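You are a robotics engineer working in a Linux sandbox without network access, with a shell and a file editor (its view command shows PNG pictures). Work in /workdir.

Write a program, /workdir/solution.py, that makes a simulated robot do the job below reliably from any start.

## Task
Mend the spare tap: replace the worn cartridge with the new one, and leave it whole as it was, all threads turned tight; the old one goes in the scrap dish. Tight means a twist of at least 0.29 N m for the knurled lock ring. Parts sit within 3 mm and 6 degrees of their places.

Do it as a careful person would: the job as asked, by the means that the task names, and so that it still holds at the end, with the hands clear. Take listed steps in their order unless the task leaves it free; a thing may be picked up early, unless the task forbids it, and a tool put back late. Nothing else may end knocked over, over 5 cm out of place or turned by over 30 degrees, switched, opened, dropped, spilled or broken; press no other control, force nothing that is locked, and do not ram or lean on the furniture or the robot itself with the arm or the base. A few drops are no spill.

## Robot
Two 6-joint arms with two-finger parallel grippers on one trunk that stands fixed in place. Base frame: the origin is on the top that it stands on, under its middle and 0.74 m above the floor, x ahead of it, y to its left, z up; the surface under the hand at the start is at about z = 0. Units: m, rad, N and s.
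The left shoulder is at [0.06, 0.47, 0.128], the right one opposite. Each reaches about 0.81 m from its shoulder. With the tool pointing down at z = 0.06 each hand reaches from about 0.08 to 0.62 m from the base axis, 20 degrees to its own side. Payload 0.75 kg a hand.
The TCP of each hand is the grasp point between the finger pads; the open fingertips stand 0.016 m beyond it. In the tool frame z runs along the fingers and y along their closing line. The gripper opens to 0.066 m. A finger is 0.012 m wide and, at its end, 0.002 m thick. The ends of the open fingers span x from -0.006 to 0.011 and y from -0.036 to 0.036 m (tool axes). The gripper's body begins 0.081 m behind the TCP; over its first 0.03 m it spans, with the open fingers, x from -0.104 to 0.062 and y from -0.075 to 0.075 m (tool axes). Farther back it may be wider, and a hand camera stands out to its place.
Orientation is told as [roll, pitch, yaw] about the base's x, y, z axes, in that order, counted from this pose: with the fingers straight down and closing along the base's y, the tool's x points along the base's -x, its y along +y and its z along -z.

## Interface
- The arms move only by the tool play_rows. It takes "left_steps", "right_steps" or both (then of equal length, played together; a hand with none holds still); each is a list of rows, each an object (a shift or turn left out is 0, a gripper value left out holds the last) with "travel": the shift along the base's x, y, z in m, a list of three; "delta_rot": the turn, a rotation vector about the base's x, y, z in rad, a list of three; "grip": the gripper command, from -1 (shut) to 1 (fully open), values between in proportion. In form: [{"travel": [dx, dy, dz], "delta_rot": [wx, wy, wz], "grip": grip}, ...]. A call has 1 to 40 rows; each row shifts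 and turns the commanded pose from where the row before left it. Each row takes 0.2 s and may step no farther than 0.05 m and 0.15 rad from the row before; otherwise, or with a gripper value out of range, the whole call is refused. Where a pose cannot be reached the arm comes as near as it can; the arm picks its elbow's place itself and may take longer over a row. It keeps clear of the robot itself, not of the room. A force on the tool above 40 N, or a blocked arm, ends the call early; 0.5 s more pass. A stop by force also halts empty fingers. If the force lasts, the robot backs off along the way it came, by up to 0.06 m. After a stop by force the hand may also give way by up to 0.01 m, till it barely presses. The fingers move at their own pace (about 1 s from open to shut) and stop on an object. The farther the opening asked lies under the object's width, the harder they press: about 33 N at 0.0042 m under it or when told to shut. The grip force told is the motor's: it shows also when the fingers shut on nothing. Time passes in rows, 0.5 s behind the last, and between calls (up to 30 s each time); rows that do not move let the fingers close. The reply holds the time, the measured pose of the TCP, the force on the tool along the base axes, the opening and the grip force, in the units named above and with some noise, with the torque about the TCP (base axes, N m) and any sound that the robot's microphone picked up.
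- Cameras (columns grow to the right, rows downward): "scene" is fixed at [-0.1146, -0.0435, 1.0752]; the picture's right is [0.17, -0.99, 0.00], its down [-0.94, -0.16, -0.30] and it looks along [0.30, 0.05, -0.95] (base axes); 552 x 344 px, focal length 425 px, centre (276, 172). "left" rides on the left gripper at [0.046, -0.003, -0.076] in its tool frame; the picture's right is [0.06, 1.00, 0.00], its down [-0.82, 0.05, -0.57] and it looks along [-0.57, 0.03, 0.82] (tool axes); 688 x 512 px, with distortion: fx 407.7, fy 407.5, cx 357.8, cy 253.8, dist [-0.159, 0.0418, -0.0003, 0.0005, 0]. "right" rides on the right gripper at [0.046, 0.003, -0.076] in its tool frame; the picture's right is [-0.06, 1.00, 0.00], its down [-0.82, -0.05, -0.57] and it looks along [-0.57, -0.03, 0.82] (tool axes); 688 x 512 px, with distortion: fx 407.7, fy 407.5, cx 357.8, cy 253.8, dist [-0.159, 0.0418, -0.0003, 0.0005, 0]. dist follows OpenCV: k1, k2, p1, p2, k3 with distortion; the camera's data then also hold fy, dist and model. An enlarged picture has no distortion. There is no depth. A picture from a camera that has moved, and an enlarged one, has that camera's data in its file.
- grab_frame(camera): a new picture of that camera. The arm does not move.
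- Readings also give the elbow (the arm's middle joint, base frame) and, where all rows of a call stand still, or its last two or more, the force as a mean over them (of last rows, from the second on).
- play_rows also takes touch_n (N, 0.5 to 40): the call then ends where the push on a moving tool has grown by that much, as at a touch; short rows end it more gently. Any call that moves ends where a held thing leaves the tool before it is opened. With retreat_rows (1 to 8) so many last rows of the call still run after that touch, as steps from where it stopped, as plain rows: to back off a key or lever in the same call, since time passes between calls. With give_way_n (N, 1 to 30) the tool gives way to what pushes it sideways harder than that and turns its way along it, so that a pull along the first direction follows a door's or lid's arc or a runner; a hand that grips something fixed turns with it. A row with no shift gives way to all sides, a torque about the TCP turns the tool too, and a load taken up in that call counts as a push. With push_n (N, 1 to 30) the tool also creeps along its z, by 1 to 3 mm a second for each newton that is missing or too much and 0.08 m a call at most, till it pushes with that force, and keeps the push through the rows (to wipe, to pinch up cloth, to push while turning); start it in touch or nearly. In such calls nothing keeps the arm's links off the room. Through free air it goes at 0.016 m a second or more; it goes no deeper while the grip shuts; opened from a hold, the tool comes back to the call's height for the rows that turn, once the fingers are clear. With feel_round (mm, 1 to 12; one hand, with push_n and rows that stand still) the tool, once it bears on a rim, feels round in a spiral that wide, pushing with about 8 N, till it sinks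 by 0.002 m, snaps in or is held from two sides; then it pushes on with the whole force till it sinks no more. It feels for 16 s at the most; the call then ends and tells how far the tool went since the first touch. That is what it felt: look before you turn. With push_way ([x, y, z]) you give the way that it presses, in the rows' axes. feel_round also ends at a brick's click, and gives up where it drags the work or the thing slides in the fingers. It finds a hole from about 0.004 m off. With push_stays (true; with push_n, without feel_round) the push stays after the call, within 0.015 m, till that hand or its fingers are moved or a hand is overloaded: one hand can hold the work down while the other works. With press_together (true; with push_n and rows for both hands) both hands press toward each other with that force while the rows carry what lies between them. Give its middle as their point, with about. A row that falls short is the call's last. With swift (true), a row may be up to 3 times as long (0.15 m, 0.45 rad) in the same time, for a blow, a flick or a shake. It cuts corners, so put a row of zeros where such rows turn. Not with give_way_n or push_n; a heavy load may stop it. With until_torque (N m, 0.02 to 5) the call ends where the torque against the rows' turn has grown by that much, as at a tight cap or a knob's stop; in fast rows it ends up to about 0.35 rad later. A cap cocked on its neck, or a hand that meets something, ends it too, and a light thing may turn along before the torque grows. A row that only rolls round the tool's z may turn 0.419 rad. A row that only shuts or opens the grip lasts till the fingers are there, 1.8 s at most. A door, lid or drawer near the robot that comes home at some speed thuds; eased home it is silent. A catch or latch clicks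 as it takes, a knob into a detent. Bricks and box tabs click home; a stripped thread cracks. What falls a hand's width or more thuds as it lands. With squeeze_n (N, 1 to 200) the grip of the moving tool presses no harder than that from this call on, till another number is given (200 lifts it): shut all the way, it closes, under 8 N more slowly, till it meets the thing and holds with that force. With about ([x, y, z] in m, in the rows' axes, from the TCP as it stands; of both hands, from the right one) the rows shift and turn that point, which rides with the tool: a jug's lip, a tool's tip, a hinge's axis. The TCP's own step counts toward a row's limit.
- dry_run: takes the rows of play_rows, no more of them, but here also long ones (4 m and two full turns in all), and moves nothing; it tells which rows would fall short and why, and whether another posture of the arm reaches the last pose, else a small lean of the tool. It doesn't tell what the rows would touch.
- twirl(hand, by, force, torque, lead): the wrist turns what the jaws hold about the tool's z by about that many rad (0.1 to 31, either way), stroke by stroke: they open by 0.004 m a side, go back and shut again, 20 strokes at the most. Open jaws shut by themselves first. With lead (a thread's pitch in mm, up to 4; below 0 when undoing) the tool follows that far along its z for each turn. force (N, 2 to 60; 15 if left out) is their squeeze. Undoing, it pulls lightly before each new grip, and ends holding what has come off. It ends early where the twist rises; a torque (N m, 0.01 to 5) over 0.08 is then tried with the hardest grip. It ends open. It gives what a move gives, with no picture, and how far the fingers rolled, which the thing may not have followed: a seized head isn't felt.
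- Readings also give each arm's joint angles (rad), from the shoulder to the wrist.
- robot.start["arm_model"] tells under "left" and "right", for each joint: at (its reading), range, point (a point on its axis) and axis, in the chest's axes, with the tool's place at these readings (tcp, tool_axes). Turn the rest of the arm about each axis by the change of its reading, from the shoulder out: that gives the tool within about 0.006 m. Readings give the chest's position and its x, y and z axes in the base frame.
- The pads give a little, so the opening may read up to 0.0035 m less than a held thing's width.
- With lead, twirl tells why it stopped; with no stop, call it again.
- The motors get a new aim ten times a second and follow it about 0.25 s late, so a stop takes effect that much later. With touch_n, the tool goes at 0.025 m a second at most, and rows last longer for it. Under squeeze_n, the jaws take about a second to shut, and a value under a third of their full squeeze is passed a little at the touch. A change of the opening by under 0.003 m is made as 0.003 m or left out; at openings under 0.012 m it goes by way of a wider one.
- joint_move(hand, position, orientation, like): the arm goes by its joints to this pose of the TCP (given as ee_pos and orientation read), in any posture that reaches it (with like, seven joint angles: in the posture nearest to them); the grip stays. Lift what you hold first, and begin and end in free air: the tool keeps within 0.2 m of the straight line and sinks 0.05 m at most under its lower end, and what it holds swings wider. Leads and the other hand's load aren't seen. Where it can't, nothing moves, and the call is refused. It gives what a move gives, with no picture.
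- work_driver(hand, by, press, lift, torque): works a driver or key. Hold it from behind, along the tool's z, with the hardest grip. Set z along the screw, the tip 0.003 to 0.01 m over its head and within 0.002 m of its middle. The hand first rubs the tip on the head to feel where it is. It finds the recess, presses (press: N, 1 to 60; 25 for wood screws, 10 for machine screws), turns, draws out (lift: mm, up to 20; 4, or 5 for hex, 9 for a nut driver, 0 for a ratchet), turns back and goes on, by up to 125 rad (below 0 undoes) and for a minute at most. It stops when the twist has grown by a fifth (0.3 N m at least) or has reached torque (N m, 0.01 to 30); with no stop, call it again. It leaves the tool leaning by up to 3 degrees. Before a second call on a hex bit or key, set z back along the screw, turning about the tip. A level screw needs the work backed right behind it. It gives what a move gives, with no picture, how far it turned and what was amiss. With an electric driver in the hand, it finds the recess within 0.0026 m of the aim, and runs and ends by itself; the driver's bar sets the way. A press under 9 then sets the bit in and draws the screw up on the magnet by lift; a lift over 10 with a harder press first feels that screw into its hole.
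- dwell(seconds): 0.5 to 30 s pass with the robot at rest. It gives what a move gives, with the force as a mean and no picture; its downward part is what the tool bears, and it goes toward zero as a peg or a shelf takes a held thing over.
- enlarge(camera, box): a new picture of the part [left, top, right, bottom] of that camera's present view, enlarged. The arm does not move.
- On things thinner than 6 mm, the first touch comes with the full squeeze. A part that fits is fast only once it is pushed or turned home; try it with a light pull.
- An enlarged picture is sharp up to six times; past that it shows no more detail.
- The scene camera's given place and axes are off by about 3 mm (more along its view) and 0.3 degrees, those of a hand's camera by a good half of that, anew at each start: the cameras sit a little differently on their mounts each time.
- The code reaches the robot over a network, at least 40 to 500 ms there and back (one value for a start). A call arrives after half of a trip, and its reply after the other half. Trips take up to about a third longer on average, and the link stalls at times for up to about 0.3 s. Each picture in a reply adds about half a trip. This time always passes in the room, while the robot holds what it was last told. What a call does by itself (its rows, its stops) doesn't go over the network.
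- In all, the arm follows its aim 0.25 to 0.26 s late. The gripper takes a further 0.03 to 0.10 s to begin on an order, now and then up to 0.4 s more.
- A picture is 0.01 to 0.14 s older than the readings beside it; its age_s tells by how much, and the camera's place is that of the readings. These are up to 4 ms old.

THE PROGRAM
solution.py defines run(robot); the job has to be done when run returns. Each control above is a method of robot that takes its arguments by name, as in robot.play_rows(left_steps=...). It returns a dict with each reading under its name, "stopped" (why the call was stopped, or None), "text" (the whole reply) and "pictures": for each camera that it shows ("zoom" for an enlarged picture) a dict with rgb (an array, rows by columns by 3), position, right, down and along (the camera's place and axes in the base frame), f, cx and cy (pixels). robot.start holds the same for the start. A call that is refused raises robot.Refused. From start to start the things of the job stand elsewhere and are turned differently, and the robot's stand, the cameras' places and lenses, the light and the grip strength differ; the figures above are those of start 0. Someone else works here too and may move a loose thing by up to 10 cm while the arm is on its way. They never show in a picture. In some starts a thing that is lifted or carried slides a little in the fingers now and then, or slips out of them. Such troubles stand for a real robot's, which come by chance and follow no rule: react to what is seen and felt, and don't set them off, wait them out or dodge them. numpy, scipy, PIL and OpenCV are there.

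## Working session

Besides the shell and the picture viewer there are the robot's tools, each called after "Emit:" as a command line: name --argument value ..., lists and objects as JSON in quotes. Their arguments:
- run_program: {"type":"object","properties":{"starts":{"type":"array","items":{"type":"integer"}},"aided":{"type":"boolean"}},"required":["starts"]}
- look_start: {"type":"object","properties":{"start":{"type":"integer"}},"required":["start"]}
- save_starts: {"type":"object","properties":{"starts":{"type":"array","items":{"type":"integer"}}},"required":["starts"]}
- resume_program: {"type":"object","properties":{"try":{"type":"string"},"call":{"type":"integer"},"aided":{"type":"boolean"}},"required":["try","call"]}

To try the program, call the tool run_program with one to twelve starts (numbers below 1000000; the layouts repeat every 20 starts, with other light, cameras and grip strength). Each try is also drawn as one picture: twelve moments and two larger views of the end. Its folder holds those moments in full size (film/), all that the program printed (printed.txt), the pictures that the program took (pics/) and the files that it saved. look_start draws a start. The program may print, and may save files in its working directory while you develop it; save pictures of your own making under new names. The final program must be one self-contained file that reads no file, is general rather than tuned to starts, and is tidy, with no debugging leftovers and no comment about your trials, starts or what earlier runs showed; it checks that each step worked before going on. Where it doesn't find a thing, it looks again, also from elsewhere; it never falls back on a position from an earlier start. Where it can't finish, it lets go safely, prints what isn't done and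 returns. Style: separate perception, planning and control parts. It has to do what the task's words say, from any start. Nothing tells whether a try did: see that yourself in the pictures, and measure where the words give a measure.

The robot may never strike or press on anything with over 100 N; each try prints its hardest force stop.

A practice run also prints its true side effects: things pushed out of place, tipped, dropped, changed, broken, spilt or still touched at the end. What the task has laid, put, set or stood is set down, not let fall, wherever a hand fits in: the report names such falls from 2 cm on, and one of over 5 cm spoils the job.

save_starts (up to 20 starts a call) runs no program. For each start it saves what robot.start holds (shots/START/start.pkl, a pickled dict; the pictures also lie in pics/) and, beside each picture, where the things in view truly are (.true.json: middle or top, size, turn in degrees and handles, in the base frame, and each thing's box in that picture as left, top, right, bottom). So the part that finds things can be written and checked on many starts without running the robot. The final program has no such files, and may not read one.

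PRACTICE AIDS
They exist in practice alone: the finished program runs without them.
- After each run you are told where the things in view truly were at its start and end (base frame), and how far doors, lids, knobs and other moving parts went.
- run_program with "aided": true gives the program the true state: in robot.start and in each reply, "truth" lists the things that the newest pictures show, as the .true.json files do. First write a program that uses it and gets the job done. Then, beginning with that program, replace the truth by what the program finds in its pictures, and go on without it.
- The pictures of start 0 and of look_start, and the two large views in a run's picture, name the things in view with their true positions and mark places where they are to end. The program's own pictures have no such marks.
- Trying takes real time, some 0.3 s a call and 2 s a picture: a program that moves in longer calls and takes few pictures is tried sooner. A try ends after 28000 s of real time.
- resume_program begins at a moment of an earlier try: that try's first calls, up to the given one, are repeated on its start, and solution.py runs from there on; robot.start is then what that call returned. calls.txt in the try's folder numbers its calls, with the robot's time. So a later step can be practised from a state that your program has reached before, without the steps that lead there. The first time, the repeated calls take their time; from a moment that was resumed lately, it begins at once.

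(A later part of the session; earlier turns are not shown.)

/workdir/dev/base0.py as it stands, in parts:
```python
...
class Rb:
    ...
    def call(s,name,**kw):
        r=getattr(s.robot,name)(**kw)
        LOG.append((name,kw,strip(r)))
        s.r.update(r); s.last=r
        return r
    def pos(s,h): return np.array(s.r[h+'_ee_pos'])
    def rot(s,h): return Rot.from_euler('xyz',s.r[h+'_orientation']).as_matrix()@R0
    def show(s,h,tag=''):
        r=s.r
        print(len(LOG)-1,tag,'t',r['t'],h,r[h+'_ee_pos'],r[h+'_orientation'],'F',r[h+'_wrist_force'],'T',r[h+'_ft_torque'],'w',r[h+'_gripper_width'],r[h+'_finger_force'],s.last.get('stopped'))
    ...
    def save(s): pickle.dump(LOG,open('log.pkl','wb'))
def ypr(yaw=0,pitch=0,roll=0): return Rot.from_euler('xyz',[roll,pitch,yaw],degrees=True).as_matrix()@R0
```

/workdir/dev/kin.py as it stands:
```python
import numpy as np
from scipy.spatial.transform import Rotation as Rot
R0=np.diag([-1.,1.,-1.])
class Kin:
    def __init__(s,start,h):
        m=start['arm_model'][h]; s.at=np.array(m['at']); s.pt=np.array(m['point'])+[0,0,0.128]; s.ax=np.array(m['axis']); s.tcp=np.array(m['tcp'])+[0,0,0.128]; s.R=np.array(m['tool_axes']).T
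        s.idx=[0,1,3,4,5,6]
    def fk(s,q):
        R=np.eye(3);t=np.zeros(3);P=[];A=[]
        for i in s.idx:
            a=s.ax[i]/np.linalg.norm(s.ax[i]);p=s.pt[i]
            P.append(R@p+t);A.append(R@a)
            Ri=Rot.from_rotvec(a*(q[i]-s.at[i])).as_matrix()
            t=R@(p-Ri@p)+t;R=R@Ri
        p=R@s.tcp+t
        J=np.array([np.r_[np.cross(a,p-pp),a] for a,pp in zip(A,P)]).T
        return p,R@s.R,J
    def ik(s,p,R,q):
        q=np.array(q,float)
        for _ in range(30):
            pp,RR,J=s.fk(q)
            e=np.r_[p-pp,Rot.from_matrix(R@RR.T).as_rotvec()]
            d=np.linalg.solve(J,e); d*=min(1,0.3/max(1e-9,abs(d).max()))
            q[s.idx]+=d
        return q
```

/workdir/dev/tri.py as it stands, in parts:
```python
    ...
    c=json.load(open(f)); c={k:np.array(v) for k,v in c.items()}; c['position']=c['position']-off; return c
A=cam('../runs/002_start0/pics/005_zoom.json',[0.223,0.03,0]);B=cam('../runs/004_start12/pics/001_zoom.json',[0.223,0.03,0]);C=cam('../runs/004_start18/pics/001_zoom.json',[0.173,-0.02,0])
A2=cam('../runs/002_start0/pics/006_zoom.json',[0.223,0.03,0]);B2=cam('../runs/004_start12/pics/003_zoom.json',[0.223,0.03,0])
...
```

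```bash
cd /workdir/dev; cat > vis0.py <<'E'
import numpy as np, cv2, json, glob, pickle
from scipy.spatial.transform import Rotation as Rot
from scipy.optimize import least_squares
np.set_printoptions(precision=2,suppress=True,linewidth=200)
class Cam:
    def __init__(s,d):
        s.p=np.array(d['position'],float); R=np.array([d['right'],d['down'],d['along']],float).T
        u,_,vt=np.linalg.svd(R); s.R=u@vt
        s.f=np.array([d['f'],d.get('fy',d['f'])]); s.c=np.array([d['cx'],d['cy']]); s.k=np.array(d.get('dist',[0]*5),float)
    def moved(s,x):
        import copy; c=copy.copy(s); c.p=s.p+x[:3]; c.R=Rot.from_rotvec(x[3:6]).as_matrix()@s.R; return c
    def proj(s,P):
        q=(np.asarray(P)-s.p)@s.R; z=np.maximum(q[...,2],1e-4); x=q[...,0]/z; y=q[...,1]/z
        r2=x*x+y*y; k1,k2,p1,p2,k3=s.k; g=1+r2*(k1+r2*(k2+r2*k3))
        return np.stack([x*g+2*p1*x*y+p2*(r2+2*x*x),y*g+p1*(r2+2*y*y)+2*p2*x*y],-1)*s.f+s.c-0.5
    def ray(s,uv):
        uv=np.asarray(uv,float).reshape(-1,1,2)+0.5
        K=np.array([[s.f[0],0,s.c[0]],[0,s.f[1],s.c[1]],[0,0,1]])
        n=cv2.undistortPointsIter(uv,K,s.k,None,None,(3,20,1e-9)).reshape(-1,2)
        return np.c_[n,np.ones(len(n))]@s.R.T
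    def onz(s,uv,z):
        d=s.ray(uv); return s.p+d*((z-s.p[2])/d[:,2:3])
def load(f):
    return cv2.imread(f)[...,::-1].copy(),Cam(json.load(open(f[:-3]+'json')))
def samp(img,uv):
    sh=uv.shape[:-1]; u=uv.reshape(sh[0],-1,2).astype(np.float32)
    return cv2.remap(img,u[...,0],u[...,1],cv2.INTER_LINEAR,borderMode=cv2.BORDER_REPLICATE).reshape(sh+img.shape[2:])
def findedge(ch,uv,n,W):
    t=np.stack([-n[:,1],n[:,0]],1); s=np.arange(-W-2,W+2.01,0.5)
    g=uv[:,None,None]+s[None,:,None,None]*n[:,None,None]+np.array([-2,-1,0,1,2.])[None,None,:,None]*t[:,None,None]
    pr=samp(ch,g).mean(2); d=pr[:,4:]-pr[:,:-4]; s=s[2:-2]
    sc=d[:,1:-1]*np.exp(-0.5*(s[1:-1]/W)**2); i=sc.argmax(1)+1; a=np.arange(len(uv))
    l,m,r=d[a,i-1],d[a,i],d[a,i+1]
    ok=(m>=l)&(m>=r)
    off=s[i]+0.5*np.clip(0.5*(l-r)/np.minimum(l-2*m+r,-1e-6),-1,1)
    return off,m*ok
def dots(rgb):
    f=cv2.GaussianBlur(rgb.astype(np.float32),(0,0),0.8); out={}
    for name,ch in (('red',f[...,0]-f[...,1]-0.8*abs(f[...,1]-f[...,2])),('blue',f[...,2]-f[...,0])):
        n,lab,st,ce=cv2.connectedComponentsWithStats((ch>25).astype(np.uint8)); L=[]
        for i in range(1,n):
            x,y,w,h,a=st[i]
            if a<15 or a>900 or a<0.6*w*h or max(w,h)>2.2*min(w,h): continue
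            sl=(slice(max(y-3,0),y+h+3),slice(max(x-3,0),x+w+3)); c=ch[sl]; pk=np.percentile(c[lab[sl]==i],80)
            wt=np.clip((c/pk-0.35)/0.3,0,1)*(cv2.dilate((lab[sl]==i).astype(np.uint8),np.ones((5,5)))>0); yy,xx=np.mgrid[:c.shape[0],:c.shape[1]]
            L.append([(wt*xx).sum()/wt.sum()+sl[1].start,(wt*yy).sum()/wt.sum()+sl[0].start,wt.sum()])
        out[name]=np.array(L).reshape(-1,3)
    return out
E
cat > ba.py <<'E'
from vis0 import *
import sys
M0=dict(px0=-54.5,px1=70.5,py=110,pz=14,wz=103,wx=65,bx0=-115,bx1=85,hx=-4,hy=4,hz=176,dx=16,dy=60,dz=78)
names=list(M0)
def edges(M,c):
    c=c*1000;E=[]
    def add(a,b,out,sign,n): E.append((np.linspace(a,b,n+2)[1:-1]/1000,np.array(out,float),sign))
    z=9 if c[0]<M['px0'] else M['pz']; add([M['px0'],-M['py'],z],[M['px0'],M['py'],z],[-1,0,0],1,40)
    for s in (1,-1):
        z=9 if s*c[1]>M['py'] else M['pz']; add([M['px0'],s*M['py'],z],[M['wx']-15,s*M['py'],z],[0,s,0],1,24)
        add([M['wx'] if s*c[1]>M['py'] and 0 else M['px1'] if s*c[1]>M['py'] else M['wx'],s*M['py'],20],[M['px1'] if s*c[1]>M['py'] else M['wx'],s*M['py'],M['wz']],[0,s,0],1,12)
        add([M['bx0'],s*335,9],[M['bx1'],s*335,9],[0,s,0],-1,24)
    add([M['px1'],-M['py'],M['wz']],[M['px1'],M['py'],M['wz']],[1,0,0],1,30)
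    add([M['bx0'],-335,9],[M['bx0'],335,9],[-1,0,0],-1,70)
    add([M['bx1'],-335,9],[M['bx1'],335,9],[1,0,0],-1,70)
    P=np.vstack([e[0] for e in E]);T=np.vstack([np.tile((e[0][1]-e[0][0])/np.linalg.norm(e[0][1]-e[0][0]),(len(e[0]),1)) for e in E]);O=np.vstack([np.tile(e[1]*e[2],(len(e[0]),1)) for e in E])
    return P,T,O,np.concatenate([[i]*len(e[0]) for i,e in enumerate(E)])
def dotp(M): return np.array([[M['hx'],M['hy'],M['hz']],[M['hx'],-M['hy'],M['hz']],[M['dx'],M['dy'],M['dz']],[M['dx'],-M['dy'],M['dz']]])/1000
CAPS=[([0,0,50],[0,0,160],32),([0,0,172],[-88,0,180],15),([16,-75,60],[16,75,60],22),([16,75,60],[50,75,60],22),([16,-75,60],[50,-75,60],22),([0,0,38],[-35,-155,38],14),([45,-185,20],[45,-185,70],24)]
def visible(P,c):
    ok=np.ones(len(P),bool); t=np.linspace(0.01,0.95,60)[None,:,None]; Q=(P[:,None]+(c-P)[:,None]*t)*1000
    for a,b,r in CAPS:
        a=np.array(a,float);d=b-a;u=np.clip((Q-a)@d/(d@d),0,1);ok&=np.linalg.norm(Q-a-u[...,None]*d,axis=2).min(1)>r
    k=(0.068-P[:,0])/(c[0]-P[:,0]); X=P+(c-P)*k[:,None]
    ok&=~((P[:,0]>0.075)&(abs(X[:,1])<0.116)&(X[:,2]<0.11))
    return ok
FM=np.zeros((512,688),np.uint8)
cv2.fillPoly(FM,[np.array([[0,222],[238,148],[244,200],[135,512],[0,512]]),np.array([[688,232],[482,163],[474,212],[590,512],[688,512]])],1)
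def meas(ch,cam,M,W):
    P,T,O,idx=edges(M,cam.p); uv=cam.proj(P); t=cam.proj(P+1e-4*T)-uv; n=np.stack([-t[:,1],t[:,0]],1); n/=np.linalg.norm(n,axis=1)[:,None]+1e-12
    n*=np.sign(((cam.proj(P+1e-4*O)-uv)*n).sum(1))[:,None]
    q=(P-cam.p)@cam.R
    ok=visible(P,cam.p)&(uv>6).all(1)&(uv<[682,506]).all(1)&(np.hypot(q[:,0],q[:,1])<1.4*q[:,2])
    ok[ok]&=FM[uv[ok,1].astype(int),uv[ok,0].astype(int)]==0
    i=np.where(ok)[0]; off,m=findedge(ch,uv[i],n[i],W); g=m>8
    return i[g],(uv[i]+off[:,None]*n[i])[g],n[i][g]
def resid(cam,M,ob,c0):
    i,uv,n,di,duv=ob; P=edges(M,c0)[0]
    return np.r_[((cam.proj(P[i])-uv)*n).sum(1),2*(cam.proj(dotp(M)[di])-duv).ravel()]
def matchdots(D,cam,M,W):
    uv=cam.proj(dotp(M));di=[];du=[]
    for j in range(4):
        c=D['red' if j%2==0 else 'blue']
        if len(c):
            d=np.linalg.norm(c[:,:2]-uv[j],axis=1)
            if d.min()<W: di.append(j);du.append(c[d.argmin(),:2])
    return np.array(di,int),np.array(du).reshape(-1,2)
def fit(rgb,cam0,M,x=None):
    ch=cv2.GaussianBlur(rgb[...,0].astype(np.float32),(0,0),0.8);D=dots(rgb); x=np.zeros(6) if x is None else x
    for W in (30,15,8,4,3):
        cam=cam0.moved(x); ob=meas(ch,cam,M,W)+matchdots(D,cam,M,W+5)
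        x=least_squares(lambda x:np.r_[resid(cam0.moved(x),M,ob,cam.p),x/[.01,.01,.01,.05,.05,.05]],x,loss='cauchy',f_scale=W/4,x_scale=[.001]*3+[.003]*3).x
    return x,ob
if __name__=='__main__':
    fs=[f for r in ('003_start0','004_start0','004_start12') for f in sorted(glob.glob(f'../runs/{r}/pics/*left.png'))[1:]]
    data=[]
    for f in fs:
        rgb,cam=load(f);cam.p=cam.p-[0.223,0.03,0];data.append([f,rgb,cam,None])
    M=dict(M0)
    for it in range(3):
        obs=[]
        for d in data:
            d[3],ob=fit(d[1],d[2],M,d[3]);obs.append(ob)
        for k in range(4):
            A=0;b=0;keep=[]
            for d,ob in zip(data,obs):
                c0=d[2].moved(d[3]).p
                F=lambda v:resid(d[2].moved(v[:6]/1000),dict(zip(names,v[6:])),ob,c0)
                v=np.r_[d[3]*1000,[M[n] for n in names]];r=F(v);J=np.array([(F(v+0.01*e)-r)/0.01 for e in np.eye(len(v))]).T
                w=1/np.sqrt(1+(r/0.7)**2);J*=w[:,None];r=r*w
                H=J.T@J;g=J.T@r;Hi=np.linalg.inv(H[:6,:6]+1e-4*np.eye(6));A=A+H[6:,6:]-H[6:,:6]@Hi@H[:6,6:];b=b+g[6:]-H[6:,:6]@Hi@g[:6];keep.append((Hi,H[:6,6:],g[:6]))
            pw=np.array([1e4 if n in('bx0','bx1') else 0.1 for n in names]);dm=-np.linalg.solve(A+np.diag(pw),b+pw*[M[n]-M0[n] for n in names])
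            for d,(Hi,B,g) in zip(data,keep): d[3]=d[3]-Hi@(g+B@dm)/1000
            for n,v in zip(names,dm): M[n]+=v
        print({k:round(float(v),2) for k,v in M.items()})
    for d,ob in zip(data,obs):
        cam=d[2].moved(d[3]);r=resid(cam,M,ob,cam.p)
        tcp=d[2].p+d[2].R@np.array([0,-0.0056,0.0887]); tcp2=cam.p+cam.R@np.array([0,-0.0056,0.0887])
        print(d[0][8:-9].replace('/pics',''),'tcp',np.round(tcp*1000),'dtcp',(tcp2-tcp)*1000,'rot',np.degrees(d[3][3:]),len(ob[0]),len(ob[3]),'res %.2f'%np.median(abs(r)))
    pickle.dump((M,[(d[0],d[3]) for d in data]),open('ba.pkl','wb'))
E
time python3 ba.py
```

```text
{'px0': -54.66, 'px1': 69.77, 'py': 111.34, 'pz': 12.04, 'wz': 108.63, 'wx': 66.63, 'bx0': -115.0, 'bx1': 85.0, 'hx': -4.53, 'hy': 4.03, 'hz': 175.08, 'dx': 13.84, 'dy': 61.07, 'dz': 82.42}
{'px0': -54.96, 'px1': 70.04, 'py': 111.28, 'pz': 13.35, 'wz': 108.44, 'wx': 66.42, 'bx0': -115.0, 'bx1': 85.0, 'hx': -5.89, 'hy': 4.03, 'hz': 176.44, 'dx': 12.6, 'dy': 60.76, 'dz': 84.94}
{'px0': -55.0, 'px1': 70.32, 'py': 111.16, 'pz': 13.84, 'wz': 108.13, 'wx': 66.29, 'bx0': -115.0, 'bx1': 85.0, 'hx': -5.89, 'hy': 4.03, 'hz': 176.74, 'dx': 12.51, 'dy': 60.66, 'dz': 85.48}
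003_start0/008 tcp [  0.  -2. 295.] dtcp [-1.42 -1.9   5.43] rot [-0.56 -0.72 -0.06] 84 4 res 0.15
003_start0/057 tcp [ -1.   1. 249.] dtcp [-1.45 -1.91  5.38] rot [-0.57 -0.79 -0.23] 72 4 res 0.09
003_start0/060 tcp [ -2.   6. 265.] dtcp [ -5.97 -44.9  -22.64] rot [ 6.16 -1.46 -1.24] 77 0 res 0.08
003_start0/062 tcp [ -2.   5. 263.] dtcp [  1.12   1.68 -28.4 ] rot [ 3.    2.04 -1.55] 47 2 res 0.08
003_start0/064 tcp [  1.  -2. 247.] dtcp [ 1.57 -3.4   5.3 ] rot [-0.18 -0.72 -0.22] 104 3 res 0.12
003_start0/067 tcp [ -1.   1. 253.] dtcp [-1.33 -1.82  5.43] rot [-0.57 -0.78 -0.21] 66 4 res 0.10
003_start0/069 tcp [  0.   0. 253.] dtcp [-0.69  2.17 18.42] rot [ 0.74 -0.99 -0.28] 64 3 res 0.30
004_start0/010 tcp [ -6.  -2. 230.] dtcp [-1.38 -2.06  5.23] rot [-0.58 -0.79 -0.29] 56 4 res 0.08
004_start0/015 tcp [-12.  -4. 227.] dtcp [-1.69 -2.05  5.38] rot [-0.59 -0.82 -0.29] 59 4 res 0.10
004_start0/019 tcp [ -9.  -4. 227.] dtcp [-1.5  -2.22  5.42] rot [-0.58 -0.79 -0.29] 51 4 res 0.07
004_start0/024 tcp [ -2.  -4. 225.] dtcp [-1.47 -1.94  5.38] rot [-0.59 -0.78 -0.32] 52 4 res 0.08
004_start0/029 tcp [  6.  -1. 221.] dtcp [-1.29 -2.21  5.36] rot [-0.56 -0.81 -0.32] 59 4 res 0.09
004_start0/033 tcp [ 12.   2. 224.] dtcp [-1.26 -2.06  4.96] rot [-0.55 -0.81 -0.32] 67 4 res 0.11
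004_start0/038 tcp [  8.   3. 224.] dtcp [-1.23 -2.03  5.33] rot [-0.54 -0.82 -0.3 ] 66 4 res 0.13
004_start0/042 tcp [  0.   1. 229.] dtcp [-1.42 -2.08  5.45] rot [-0.55 -0.79 -0.32] 65 4 res 0.08
004_start0/047 tcp [ -7.  -2. 232.] dtcp [-1.41 -2.05  5.02] rot [-0.55 -0.81 -0.29] 59 4 res 0.09
004_start0/052 tcp [-13.  -5. 228.] dtcp [-1.45 -2.09  5.35] rot [-0.58 -0.8  -0.29] 59 4 res 0.10
004_start0/054 tcp [ -2.  -2. 244.] dtcp [-1.44 -1.8   5.55] rot [-0.58 -0.78 -0.27] 70 4 res 0.07
004_start0/056 tcp [ -2.  -1. 247.] dtcp [ 22.8  -17.63 -15.83] rot [ 3.91  5.45 -1.54] 66 1 res 0.24
004_start0/059 tcp [ -2.  -1. 247.] dtcp [ 1.37 -3.65  5.52] rot [-0.18 -0.71 -0.23] 93 3 res 0.11
004_start0/061 tcp [ -1.  -3. 239.] dtcp [-1.29 -0.42  5.81] rot [-0.59 -0.56 -0.24] 77 4 res 0.11
004_start0/064 tcp [ -1.  -3. 239.] dtcp [-0.59  2.26 17.  ] rot [ 0.68 -1.14 -0.49] 54 3 res 0.36
004_start0/066 tcp [ -1.  93. 239.] dtcp [14.49  1.02  4.97] rot [-0.42  2.77 -0.22] 104 0 res 0.31
004_start0/068 tcp [-59.  77. 240.] dtcp [-1.6   0.46  5.14] rot [-0.64 -0.65 -0.3 ] 98 3 res 0.08
004_start0/071 tcp [-66.  38. 248.] dtcp [-2.34 -0.99  5.24] rot [-0.66 -0.8  -0.25] 113 4 res 0.12
004_start12/010 tcp [ -8.   0. 235.] dtcp [-1.02  5.68  1.71] rot [-0.51  3.55  3.48] 58 4 res 0.07
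004_start12/015 tcp [-15.  -4. 233.] dtcp [-0.89  5.75  1.88] rot [-0.42  3.5   3.49] 70 4 res 0.08
004_start12/020 tcp [-10.  -3. 233.] dtcp [-0.91  5.78  1.65] rot [-0.5   3.51  3.49] 65 4 res 0.09
004_start12/024 tcp [ -3.  -2. 230.] dtcp [-0.88  5.78  1.49] rot [-0.57  3.55  3.53] 55 4 res 0.09
004_start12/029 tcp [  4.   1. 228.] dtcp [-0.9   5.83  1.45] rot [-0.63  3.49  3.6 ] 47 4 res 0.11
004_start12/034 tcp [ 12.   5. 230.] dtcp [-0.95  5.88  1.32] rot [-0.75  3.55  3.59] 59 4 res 0.07
004_start12/039 tcp [  7.   4. 231.] dtcp [-1.03  5.58  1.48] rot [-0.7   3.54  3.58] 53 4 res 0.08
004_start12/043 tcp [  1.   3. 236.] dtcp [-0.81  5.71  1.62] rot [-0.61  3.52  3.51] 52 4 res 0.09
004_start12/048 tcp [ -7.   0. 237.] dtcp [-0.98  6.13  1.74] rot [-0.54  3.57  3.47] 59 4 res 0.09
004_start12/053 tcp [-15.  -3. 233.] dtcp [-0.83  6.01  2.01] rot [-0.43  3.5   3.47] 71 4 res 0.08
004_start12/055 tcp [ -2.   1. 248.] dtcp [-0.89  5.87  1.7 ] rot [-0.55  3.49  3.31] 66 4 res 0.08
004_start12/058 tcp [ -1.   2. 252.] dtcp [-1.04  5.21  1.8 ] rot [-0.65  3.49  3.23] 101 4 res 0.08
004_start12/061 tcp [ -1.   4. 253.] dtcp [-6.32  3.46 -3.68] rot [0.13 2.8  2.88] 86 1 res 0.17
004_start12/064 tcp [ -2.   1. 248.] dtcp [-0.08  6.07  2.15] rot [-0.45  3.57  3.29] 106 4 res 0.17
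004_start12/066 tcp [ -1.   2. 252.] dtcp [ 0.99  4.41 -4.21] rot [-0.98  4.22  3.49] 63 3 res 0.32
004_start12/069 tcp [ -3. 101. 246.] dtcp [1.41 5.88 1.94] rot [-0.84  4.18  3.85] 117 3 res 0.12
004_start12/071 tcp [-62.  79. 246.] dtcp [-2.67  6.31  1.92] rot [-0.26  3.54  3.85] 98 3 res 0.09
004_start12/074 tcp [-68.  33. 255.] dtcp [-2.19  6.06  1.52] rot [-0.12  3.6   3.67] 111 4 res 0.09
real	0m19.644s
user	0m19.367s
sys	0m0.393s
```

```bash
cd /workdir/dev; cat > e3.py <<'E'
def run(robot):
    b=Rb(robot); rng=np.random.default_rng(1)
    H=('left','right'); K={h:Kin(robot.start,h) for h in H}
    pc={h:b.pos(h).copy() for h in H}; Rc={h:b.rot(h) for h in H}
    def play(paths,**kw):
        st={}
        n=max(len(v) for v in paths.values())
        for h,v in paths.items():
            rows=[]
            for p,R in v:
                rows.append({'travel':list(p-pc[h]),'delta_rot':list(Rot.from_matrix(R@Rc[h].T).as_rotvec())});pc[h]=p;Rc[h]=R
            st[h+'_steps']=[{} for i in range(n-len(rows))]+rows+[{},{}]
        b.call('play_rows',**st,**kw)
    def line(h,p,R):
        w=Rot.from_matrix(R@Rc[h].T).as_rotvec();n=int(max(1,np.linalg.norm(p-pc[h])/0.04,np.linalg.norm(w)/0.14))+1
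        return [(pc[h]+(p-pc[h])*k/n,Rot.from_rotvec(w*k/n).as_matrix()@Rc[h]) for k in range(1,n+1)]
    play({'left':line('left',np.array([0.22,0.25,0.29]),ypr(-45)),'right':line('right',np.array([0.22,-0.22,0.29]),ypr(45))})
    for it in range(16):
        P={};Q={}
        for h,s in zip(H,(1,-1)):
            p=np.array([rng.uniform(0.17,0.24),rng.uniform(0.19,0.34) if s>0 else -rng.uniform(0.16,0.28),rng.uniform(0.13,0.2)])
            if it>=8 and (it<12)==(s>0): p=np.array([0.22,0.03+s*rng.uniform(0,0.04),0.26])
            if it>=8 and (it<12)!=(s>0): p[1]=s*0.3;p[2]=0.26
            if it==7: p[2]=0.26
            R=ypr(s*rng.uniform(-120,30))
            P[h]=line(h,p,R); Q[h]=K[h].ik(p,R,b.r[h+'_joint angles'])
        play(P)
        sg=rng.choice([-1,1],7)*np.array([0.015,0.03,0,0.025,0.02,0.02,0.015])
        if it==0: sg0=sg
        for a,c in ((0,1),(1,-1)):
            play({h:[K[h].fk(Q[h]+sg*(a+(c-a)*k))[:2] for k in (0.4,0.7,0.85,0.95,1)] for h in H})
    play({'left':line('left',np.array([0.19,0.24,0.26]),ypr(-90)),'right':line('right',np.array([0.22,-0.25,0.26]),ypr(45))})
    play({'left':line('left',np.array([0.19,0.24,0.12]),ypr(-90))})
    for g in (1,0.3,-0.4,-1):
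        b.call('play_rows',left_steps=[{'grip':g}]); b.call('grab_frame',camera='left'); b.show('left')
    play({'left':line('left',np.array([0.19,0.24,0.05]),ypr(-90))})
    for i in range(12):
        play({'left':line('left',pc['left']-[0,0,0.006],ypr(-90))}); b.show('left')
    play({'left':line('left',np.array([0.19,0.24,0.1]),ypr(-90))})
    b.save()
E
cat base0.py kin.py e3.py > ../solution.py
```

```text
(no output)
```

Emit:
run_program --starts '[0,12]'

```text
start 0: the program ran to its end; ended at 142 s after 73 calls; force stops 4, the hardest at 51 N; side effects: none; picture: runs/005_start0/film.png
truly, at the start (base frame, m): new cartridge middle [0.268, -0.155, 0.047], turned -60.0 degrees; cover dome middle [0.223, 0.03, 0.129], turned -90.0 degrees; tap handle middle [0.19, 0.03, 0.168], turned -90.0 degrees; scrap dish inside top [0.168, -0.245, 0.013], turned -90.0 degrees; scrap dish middle [0.168, -0.245, 0.022], turned -90.0 degrees; yellow t-shirt middle [0.369, -0.507, 0.037], its own corners (two of the hem, then the upper outer ends) [[0.373, -0.586, 0.006], [0.365, -0.514, 0.006], [0.467, -0.458, 0.006], [0.292, -0.562, 0.006]], the middle of its top edge [0.392, -0.423, 0.01], 21% lying open; washing basket middle [0.378, -0.51, 0.04], turned 0.0 degrees; tap stand middle [0.231, 0.003, 0.065], turned -90.0 degrees; tap leaflet middle [0.444, 0.046, 0.133], turned -87.0 degrees; trap leaflet middle [0.667, 0.462, 0.133], turned -90.0 degrees; tap parts board middle [0.208, 0.03, 0.01], turned -90.0 degrees
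truly, at the end (base frame, m): new cartridge middle [0.268, -0.155, 0.047], turned -60.0 degrees; cover dome middle [0.223, 0.03, 0.129], turned -90.0 degrees; tap handle middle [0.19, 0.03, 0.168], turned -90.0 degrees; scrap dish inside top [0.168, -0.245, 0.013], turned -90.0 degrees; tap stand middle [0.231, 0.003, 0.065], turned -90.0 degrees; tap parts board middle [0.208, 0.03, 0.01], turned -90.0 degrees; scrap dish middle [0.168, -0.245, 0.022], turned -90.0 degrees; tap leaflet middle [0.444, 0.046, 0.133], turned -87.0 degrees; yellow t-shirt middle [0.369, -0.507, 0.037], its own corners (two of the hem, then the upper outer ends) [[0.373, -0.586, 0.006], [0.365, -0.514, 0.006], [0.467, -0.458, 0.006], [0.292, -0.562, 0.006]], the middle of its top edge [0.392, -0.423, 0.01], 21% lying open; washing basket middle [0.378, -0.51, 0.04], turned 0.0 degrees
 T [0.25, 0.03, 0.02] w 0.0659 0.0 None
55  t 119.7 left [0.1893, 0.2424, 0.1208] [0.0, -0.012, -1.565] F [1.3, -1.8, 5.0] T [0.3, 0.08, -0.03] w 0.043 0.2 None
57  t 121.1 left [0.189, 0.2426, 0.1205] [0.0, -0.01, -1.565] F [1.6, 0.6, 3.2] T [0.0, 0.02, -0.02] w 0.02 0.0 None
59  t 122.5 left [0.1889, 0.2427, 0.1203] [-0.002, -0.01, -1.567] F [-1.7, 3.9, 1.4] T [-0.27, -0.13, -0.02] w 0.0 25.7 None
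61  t 125.4 left [0.1898, 0.2396, 0.0458] [0.0, -0.008, -1.567] F [0.3, -1.3, 5.1] T [0.29, 0.11, 0.02] w 0.0 25.8 None
62  t 126.8 left [0.1892, 0.2402, 0.0402] [0.0, -0.008, -1.567] F [-0.3, -1.4, 5.1] T [0.31, 0.12, -0.04] w 0.0 25.9 None
63  t 128.2 left [0.1889, 0.241, 0.0347] [0.0, -0.008, -1.567] F [-1.0, -1.2, 6.2] T [0.29, 0.1, -0.02] w 0.0 25.3 None
64  t 129.7 left [0.1892, 0.241, 0.0295] [0.0, -0.008, -1.567] F [0.3, 0.0, 5.1] T [0.28, 0.08, -0.04] w 0.0 26.2 None
65  t 131.1 left [0.1894, 0.2406, 0.0248] [0.0, -0.008, -1.565] F [-1.0, -0.3, 20.0] T [0.56, 0.17, -0.04] w 0.0 26.1 None
66  t 132.5 left [0.1897, 0.2404, 0.0249] [0.0, -0.01, -1.565] F [-2.8, 4.1, -1.1] T [-0.21, -0.15, 0.03] w 0.0 0.0 stopped in row 4 (left hand): the force on the tool passed its limit at 45 N (the readings are from after the stop); the commanded pose is now the measured one
67  t 133.9 left [0.1903, 0.2394, 0.025] [0.004, -0.015, -1.566] F [-2.5, 5.5, 18.7] T [0.52, 0.17, -0.01] w 0.0003 1.2 None
68  t 135.2 left [0.1907, 0.2386, 0.0253] [0.005, -0.021, -1.565] F [-3.3, 3.1, 1.3] T [-0.19, -0.18, -0.01] w 0.0003 0.7 stopped in row 4 (left hand): the force on the tool passed its limit at 42 N (the readings are from after the stop); the commanded pose is now the measured one
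69  t 136.7 left [0.1915, 0.2377, 0.0252] [0.007, -0.026, -1.566] F [-2.3, 1.0, 19.4] T [0.54, 0.18, 0.0] w 0.0003 0.8 None
70  t 137.9 left [0.1917, 0.2373, 0.0252] [0.011, -0.028, -1.562] F [-1.4, 3.5, 3.7] T [-0.19, -0.12, 0.0] w 0.0003 1.2 stopped in row 3 (left hand): the force on the tool passed its limit at 51 N (the readings are from after the stop); the commanded pose is now the measured one
71  t 139.3 left [0.1923, 0.236, 0.025] [0.014, -0.035, -1.563] F [-3.4, 3.2, 20.0] T [0.52, 0.17, -0.02] w 0.0003 1.0 None
72  t 140.5 left [0.1932, 0.2345, 0.0252] [0.019, -0.044, -1.566] F [-1.5, -0.2, 3.7] T [-0.22, -0.24, 0.01] w 0.0003 1.4 stopped in row 4 (left hand): the force on the tool passed its limit at 51 N (the readings are from after the stop); the commanded pose is now the measured one

start 12: the program ran to its end; ended at 165 s after 73 calls; force stops 3, the hardest at 52 N; side effects: none; picture: runs/005_start12/film.png
truly, at the start (base frame, m): new cartridge middle [0.268, -0.155, 0.047], turned -60.0 degrees; cover dome middle [0.223, 0.03, 0.129], turned -90.0 degrees; tap handle middle [0.19, 0.03, 0.168], turned -90.0 degrees; scrap dish inside top [0.168, -0.245, 0.013], turned -90.0 degrees; tap stand middle [0.231, 0.003, 0.065], turned -90.0 degrees; tap leaflet middle [0.427, 0.045, 0.133], turned -90.0 degrees; tap parts board middle [0.208, 0.03, 0.01], turned -90.0 degrees; scrap dish middle [0.168, -0.245, 0.022], turned -90.0 degrees; yellow t-shirt middle [0.369, -0.507, 0.037], its own corners (two of the hem, then the upper outer ends) [[0.373, -0.586, 0.006], [0.365, -0.514, 0.006], [0.467, -0.458, 0.006], [0.292, -0.562, 0.006]], the middle of its top edge [0.392, -0.423, 0.01], 21% lying open; washing basket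 middle [0.378, -0.51, 0.04], turned 0.0 degrees; filter leaflet middle [0.667, 0.03, 0.133], turned -90.0 degrees
truly, at the end (base frame, m): new cartridge middle [0.268, -0.155, 0.047], turned -60.0 degrees; cover dome middle [0.223, 0.03, 0.129], turned -90.0 degrees; tap handle middle [0.19, 0.03, 0.168], turned -90.0 degrees; scrap dish inside top [0.168, -0.245, 0.013], turned -90.0 degrees; tap stand middle [0.231, 0.003, 0.065], turned -90.0 degrees; scrap dish middle [0.168, -0.245, 0.022], turned -90.0 degrees; tap parts board middle [0.208, 0.03, 0.01], turned -90.0 degrees; tap leaflet middle [0.427, 0.045, 0.133], turned -90.0 degrees; yellow t-shirt middle [0.369, -0.507, 0.037], its own corners (two of the hem, then the upper outer ends) [[0.373, -0.586, 0.006], [0.365, -0.514, 0.006], [0.467, -0.458, 0.006], [0.292, -0.562, 0.006]], the middle of its top edge [0.392, -0.423, 0.01], 21% lying open; washing basket middle [0.378, -0.51, 0.04], turned 0.0 degrees
53  t 134.3 left [0.189, 0.2441, 0.1298] [-0.016, -0.007, -1.565] F [1.9, -0.8, 5.5] T [0.3, 0.07, -0.02] w 0.0659 0.0 None
55  t 136.3 left [0.1879, 0.2436, 0.1292] [-0.019, -0.011, -1.567] F [0.3, -2.0, 5.0] T [0.32, 0.1, 0.01] w 0.0428 0.2 None
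57  t 138.5 left [0.1878, 0.244, 0.1287] [-0.019, -0.009, -1.567] F [0.5, -0.1, 2.5] T [0.0, 0.02, 0.01] w 0.0202 0.1 None
59  t 140.5 left [0.188, 0.2442, 0.1279] [-0.021, -0.007, -1.568] F [-1.0, 3.3, 0.5] T [-0.12, -0.04, 0.02] w 0.0 25.3 None
61  t 144.5 left [0.1895, 0.2428, 0.0547] [-0.019, -0.007, -1.567] F [0.8, -1.5, 6.7] T [0.27, 0.12, -0.08] w 0.0 25.3 None
62  t 146.3 left [0.1892, 0.2429, 0.0479] [-0.019, -0.007, -1.567] F [0.2, -2.1, 6.7] T [0.35, 0.1, -0.02] w 0.0 25.9 None
63  t 148.0 left [0.189, 0.2433, 0.0422] [-0.018, -0.009, -1.567] F [0.3, -1.5, 5.7] T [0.31, 0.11, -0.06] w 0.0 25.8 None
64  t 149.7 left [0.1893, 0.2428, 0.0363] [-0.018, -0.009, -1.567] F [-0.6, -2.0, 5.6] T [0.31, 0.12, -0.04] w 0.0 25.7 None
65  t 151.4 left [0.1892, 0.2436, 0.0301] [-0.019, -0.007, -1.567] F [1.0, -1.8, 5.2] T [0.34, 0.11, -0.04] w 0.0 25.8 None
66  t 153.1 left [0.1894, 0.2431, 0.0243] [-0.019, -0.007, -1.567] F [0.9, -1.3, 12.1] T [0.42, 0.14, -0.01] w 0.0 25.8 None
67  t 154.8 left [0.1894, 0.2431, 0.0241] [-0.018, -0.009, -1.567] F [-3.3, 4.2, 38.6] T [0.92, 0.39, -0.01] w 0.0 25.6 None
68  t 156.0 left [0.1886, 0.2425, 0.0249] [-0.023, -0.012, -1.565] F [0.0, -0.8, 1.2] T [0.02, 0.08, 0.1] w 0.0 0.1 stopped in row 2 (left hand): the force on the tool passed its limit at 52 N (the readings are from after the stop); the commanded pose is now the measured one
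69  t 157.7 left [0.1896, 0.2411, 0.0244] [-0.016, -0.019, -1.562] F [-1.8, 3.7, 20.3] T [0.51, 0.37, 0.05] w 0.0 0.1 None
70  t 159.3 left [0.1895, 0.2411, 0.0244] [-0.017, -0.021, -1.562] F [-0.2, -0.1, 4.8] T [-0.13, -0.21, -0.01] w 0.0 0.1 stopped in row 4 (left hand): the force on the tool passed its limit at 48 N (the readings are from after the stop); the commanded pose is now the measured one
71  t 161.0 left [0.1898, 0.2408, 0.0244] [-0.016, -0.022, -1.562] F [-2.2, 3.1, 14.1] T [0.54, 0.2, -0.02] w 0.0 0.1 None
72  t 162.5 left [0.1897, 0.2407, 0.0244] [-0.017, -0.024, -1.56] F [-3.3, 1.7, 2.1] T [-0.12, -0.19, 0.0] w 0.0 0.0 stopped in row 4 (left hand): the force on the tool passed its limit at 50 N (the readings are from after the stop); the commanded pose is now the measured one
```

```bash
cd /workdir/dev; cat > an2.py <<'E'
import pickle,sys
from kin import *
def rows(run,h):
    L=pickle.load(open('../runs/'+run+'/log.pkl','rb'))
    K=Kin(L[0][2],h)
    r=L[0][2];pc=np.array(r[h+'_ee_pos']);Rc=Rot.from_euler('xyz',r[h+'_orientation']).as_matrix()@R0
    out=[]
    for i,(n,kw,r) in enumerate(L):
        for row in kw.get(h+'_steps',[]):
            pc=pc+row.get('travel',[0,0,0]);Rc=Rot.from_rotvec(row.get('delta_rot',[0,0,0])).as_matrix()@Rc
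        if h+'_ee_pos' not in r: continue
        q=np.array(r[h+'_joint angles']);p,R,J=K.fk(q)
        Rm=Rot.from_euler('xyz',r[h+'_orientation']).as_matrix()@R0
        e=np.r_[r[h+'_ee_pos']-p,Rot.from_matrix(Rm@R.T).as_rotvec()];W=np.array([1/1e-4]*3+[1/5e-4]*3)
        dq=np.linalg.lstsq(np.vstack([J*W[:,None],np.eye(6)/5e-4]),np.r_[e*W,np.zeros(6)],rcond=None)[0]
        q[K.idx]+=dq
        qc=K.ik(pc,Rc,q)
        out.append(dict(i=i,q=q[K.idx],qc=qc[K.idx],F=np.r_[r[h+'_wrist_force'],r[h+'_ft_torque']],J=J,p=p,R=R,stop=r['stopped'],text=r['text']))
    return out
if __name__=='__main__':
  f=lambda v,m,w=5:' '.join(f'{x*m:{w}.0f}' for x in v)
  for run,h in (('005_start0','left'),('005_start12','right')):
    D=rows(run,h)
    for a,d in list(zip(D,D[1:]))[2:47]:
        if d['i']%3==2: continue
        if d['i']>24 and d['i']<27 or 10<d['i']<20: continue
        print(d['i'],f(d['q'],100,4),'|dq',f(d['q']-a['q'],1000,3),'|e',f(d['qc']-d['q'],1000,3),'|t3',f(-d['J'][:3,:3].T@d['F'][:3],10,3),'|tw',f(-d['J'][3:,3:].T@d['F'][3:],100,3))
E
python3 an2.py
```

```text
3   78  -47  232    0  132  118 |dq   9   9 -16  14  12  16 |e -14  14 -12  18  -0 -17 |t3   3  -9 -34 |tw   8  30   5
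4   76  -50  235   -3  129  115 |dq -25 -32  32 -31 -25 -29 |e -19 -15   6   9 -16 -18 |t3  -1   4  32 |tw  -8 -26  -0
6   90  -49  227   -1  131   -4 |dq   9  -5 -27 -12  -9 -30 |e  -0  -4 -17  -6  -2  -1 |t3  -3  -8  -7 |tw  -6 -33  -8
7   87  -45  231    2  135   -1 |dq -24  37  34  34  36  32 |e  -7  18  -1   1   2  -4 |t3  -3   7  12 |tw   9  30   2
9   63  -46  218   -1  143   -4 |dq -20  -5  10 -15  17 -19 |e   3  -7  -3  -8   7   0 |t3  -2  -2  24 |tw  -2  32  -3
10   67  -42  215    1  140   -1 |dq  35  36 -34  26 -32  32 |e  -2  17 -19   6  -1  -2 |t3   1  -6 -33 |tw   7 -27   5
21   97  -10  195   -3  135  122 |dq  -9  33   7 -19  16  -8 |e -14   4   5  12   4 -16 |t3   1   9   8 |tw  -3  28   0
22   99  -13  191    1  132  124 |dq  21 -30 -38  38 -28  22 |e  -5 -27  -7  14  -8  -8 |t3   1 -18 -12 |tw   4 -23   5
24   93  -47  192    1  172   99 |dq   5   2 -22  17  23 -13 |e  -2  11 -12  12   1 -12 |t3   3  -5 -30 |tw   9  34  -2
27  119   36  100   -1  182  -62 |dq  -9  -1  10  -7  19 -13 |e   1 -27  -3 -15  13  -4 |t3  -2   1  23 |tw  -8  32  -2
28  122   38   97    3  179  -59 |dq  26  27 -27  32 -33  24 |e   5   7 -26  -7   5   1 |t3   2 -16 -45 |tw   6 -14   1
30  120   27  113   -2  175  -28 |dq  15 -29  21 -21 -14  -3 |e   2 -34   3  -5  -2  -6 |t3   3   3  40 |tw   5 -17  -5
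31  118   29  110    2  178  -25 |dq -23  16 -26  32  27  23 |e  -5  10 -22   3  11   0 |t3  -3 -12 -41 |tw   6  24   3
33  120   33   99   -3  179  130 |dq  -8  -0 -28 -20 -12  -5 |e -10 -32   1  10 -12 -10 |t3  -0 -20 -16 |tw  -5 -11  -1
34  122   36  103    0  182  133 |dq  23  30  44  34  30  24 |e  -3  -2   7  16  -2  -4 |t3  -0  13  10 |tw   3  21   4
36  119   31  108   -3  177  117 |dq -20 -33  26 -17 -24 -16 |e  -6 -38   7   9  -8  -8 |t3  -4  13  47 |tw  -0 -34  -1
37  121   33  104    1  180  119 |dq  26  22 -35  35  33  25 |e  -2   0  -8  14  -1  -3 |t3   1 -19 -49 |tw   5  31  -1
39   94  -50  191    1  172   93 |dq -18 -38  -3  11  20   7 |e -22 -16 -12  15   2 -22 |t3   1 -13 -14 |tw  -2   0   3
40   96  -46  195   -3  168   90 |dq  19  34  37 -36 -34 -36 |e -11  11   1  10  -4 -15 |t3   3   9  13 |tw -11 -27   3
42   80  -39  189   -1  166  -69 |dq -15  30  11 -12 -15 -15 |e   1  13   1 -14  -0  -4 |t3  -4  13  18 |tw  -4 -30  -2
43   82  -42  185    2  170  -67 |dq  23 -30 -40  31  35  21 |e   8 -17  -9  -5   5   5 |t3   1 -16 -14 |tw   6  27  -0
45   76  -39  182    1  169   67 |dq -15  -2 -26  16  18  19 |e  -6 -13  -8  11  -1   0 |t3  -0 -16 -17 |tw   6  31   1
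46   79  -36  187   -2  166   66 |dq  30  32  42 -34 -35 -18 |e  -6  15   1   5  -6 -12 |t3   2  13  16 |tw  -8 -33   2
3  111  -20  193    3  144    8 |dq  13  -0   2  16  -4   6 |e  10  20 -11 -10   1  12 |t3   3   1 -14 |tw   3  -8  -0
4  108  -23  196   -1  141    6 |dq -23 -30  35 -36 -28 -22 |e   3 -10   4 -14 -11   4 |t3  -2   6  39 |tw  -7 -33  -2
6  115  -21  204   -0  127  -29 |dq  24   0 -23 -19  -9  -7 |e   8 -11  -3 -17 -20   9 |t3   1 -11  -6 |tw  -0 -33  -2
7  112  -18  209    3  130  -27 |dq -29  28  43  36  35  25 |e   7  20   4 -13 -15  15 |t3  -2   4  -1 |tw   7  34   3
9  113  -15  184   -0  147   39 |dq -16  -5  11 -13  20 -14 |e   6 -13   7 -16  -0   6 |t3  -4  -2  32 |tw  -7  32  -1
10  116  -12  180    2  144   41 |dq  28  31 -32  28 -30  24 |e   8  16 -11  -4 -10  12 |t3   2  -4 -33 |tw   9 -30   4
21  103  -21  216   -1  124   69 |dq -12  26  28 -17  11 -14 |e   1  29  -7  -5   5   4 |t3  -0  12  18 |tw  -5  15   0
22  106  -24  212    2  121   72 |dq  29 -30 -39  33 -28  32 |e   2  -1 -18   2  -7   2 |t3   1 -15 -12 |tw   5 -28   2
24  107  -37  183    3  170   -6 |dq  14   1 -14  15  15 -12 |e  15  13  -3 -12  -6   5 |t3  -1  -2 -27 |tw  10  21  -4
27   81  -44  189   -1  171   42 |dq -27 -28  22 -13  16 -21 |e  13  -8  13 -11  -1  11 |t3   2  -1  31 |tw  -9  16  -1
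28   84  -41  186    2  168   46 |dq  34  37 -33  30 -30  35 |e   9  15  -4  -1 -12   6 |t3   3  -4 -30 |tw   7 -27  -1
30   94  -50  194   -2  169   81 |dq  12 -29  25 -22 -14 -13 |e   5  -5  11  -1 -10  -0 |t3   1   2  32 |tw  -8 -30  -2
31   91  -47  190    2  172   84 |dq -26  33 -31  40  31  27 |e   1  22  -8  -0  -1   3 |t3  -2  -4 -32 |tw   9  31  -1
33   78  -42  185   -0  167  -36 |dq -17  -4 -21 -19 -24 -21 |e  21 -15  -4 -20 -12  22 |t3  -1 -15 -15 |tw  -7 -23  -6
34   80  -39  188    4  171  -32 |dq  26  36  30  35  37  33 |e  25   9  16 -15  -9  19 |t3   4   7  11 |tw   7  23   0
36   78  -42  188   -2  167   49 |dq  -9 -30  10 -26 -16  -5 |e   8  -8   9  -4 -10   7 |t3   1   2  31 |tw  -6 -33   3
37   81  -39  185    2  170   52 |dq  27  35 -36  36  32  25 |e  10  17  -5  -0  -2  11 |t3   2  -8 -32 |tw   3  32   2
39  124   59   61    0  195  165 |dq -12 -188 366  15 -173  12 |e   3 110 -276  19 124  53 |t3  -5 -15   5 |tw   6  30  -6
40  127   60   66   -3  190  164 |dq  27  12  57 -32 -50 -12 |e   6 158 -282  11 134  35 |t3   4  29  22 |tw  -7 -33  -1
42  122   56   72   -1  189   91 |dq -16  -1  25 -11 -16 -13 |e  11 132 -244  -6 116  43 |t3  -0   2  -1 |tw  -9 -33   6
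43  125   54   67    2  193   93 |dq  27 -27 -43  31  37  24 |e  15  99 -252   3 119  49 |t3  -1 -21  -4 |tw   9  21  -3
45  122   57   62    3  195   43 |dq -15 -27  39  15 -10   3 |e  14 177 -405  -5 193  57 |t3   3 -17  -1 |tw  -3  30   3
46  125   60   65   -1  192   42 |dq  26  32  26 -32 -33 -14 |e  18 205 -381 -13 187  42 |t3   3  28  24 |tw  -4 -31  -1
```

```bash
cd /workdir/dev; cat > an3.py <<'E'
from an2 import *
np.set_printoptions(precision=1,suppress=True,linewidth=200)
for run in ('005_start0','005_start12'):
  for h in ('left','right'):
    D=rows(run,h); A=[];y=[];jj=[]
    for a,d in list(zip(D,D[1:]))[2:49]:
        if d['i']%3==2: continue
        if h=='right' and d['i']>36: continue
        q=d['q'];dq=q-a['q'];Ji=np.linalg.inv(d['J'])
        xe=0.3*np.sin(q[1])+0.06*np.cos(q[1]); fw=0.3*np.cos(q[1]+q[2]-np.pi/2); 
        off=np.hstack([Ji[:,:3],Ji[:,3:]@d['R']])
        for j in range(6):
            if abs(dq[j])<0.008: continue
            s=np.sign(dq[j]); r=np.zeros(6+6+6); r[:6]=off[j]; r[6+j]=s
            if j==1: r[12]=xe; r[13]=fw; r[14]=s*(xe+fw)
            if j==2: r[15]=fw
            if j==3: r[16]=np.sin(q[5])
            if j==4: r[17]=np.cos(q[5])
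            A.append(r);y.append(d['qc'][j]-q[j]);jj.append(j)
    A=np.array(A);y=np.array(y)*1000;jj=np.array(jj);x=np.linalg.lstsq(A,y,rcond=None)[0];r=A@x-y
    print(run,h,'off',x[:6],'f',x[6:12],'rest',x[12:],'rms',np.array([r[jj==j].std() for j in range(6)]))
E
python3 an3.py; python3 -c "
import cv2,numpy as np,glob
f=sorted(glob.glob('../runs/005_start0/pics/*left.png'))[1:]
ims=[cv2.imread(x) for x in f]
ims=[np.clip(255*(i/255.)**0.6,0,255).astype(np.uint8) for i in ims]
cv2.imwrite('../pics/z1.png',np.vstack([np.hstack(ims[0:2]),np.hstack(ims[2:4])]))
"
```

```text
005_start0 left off [ 0.6  0.  -2.3  1.6 11.3  1.1] f [2.1 6.8 7.6 3.  4.5 2.4] rest [-58.7 -39.7  29.4 -25.3   0.9   0.7] rms [2.8 2.2 3.4 2.2 2.6 3.1]
005_start0 right off [ 1.9  3.6 -3.6  9.8 13.5 -0.5] f [1.  1.9 7.6 3.4 4.1 2.5] rest [-88.9 -81.8  42.9  26.4  -1.4  -7.3] rms [2.5 2.7 3.3 1.7 2.3 3.7]
005_start12 left off [  1.   -2.3  -8.9 -17.4  13.2   0.7] f [1.8 4.1 7.6 3.9 4.3 1.5] rest [-62.6 -41.4  35.7 -31.   -0.    1.6] rms [3.6 2.5 3.3 2.1 2.3 3.2]
005_start12 right off [ 1.1  2.3 -5.7 14.  11.7 -0.3] f [ 1.5 10.2  7.5  2.6  3.7  2. ] rest [-62.9 -56.   12.9  -9.8   0.5  -0.4] rms [2.8 1.9 2.8 2.7 3.  3.7]
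```

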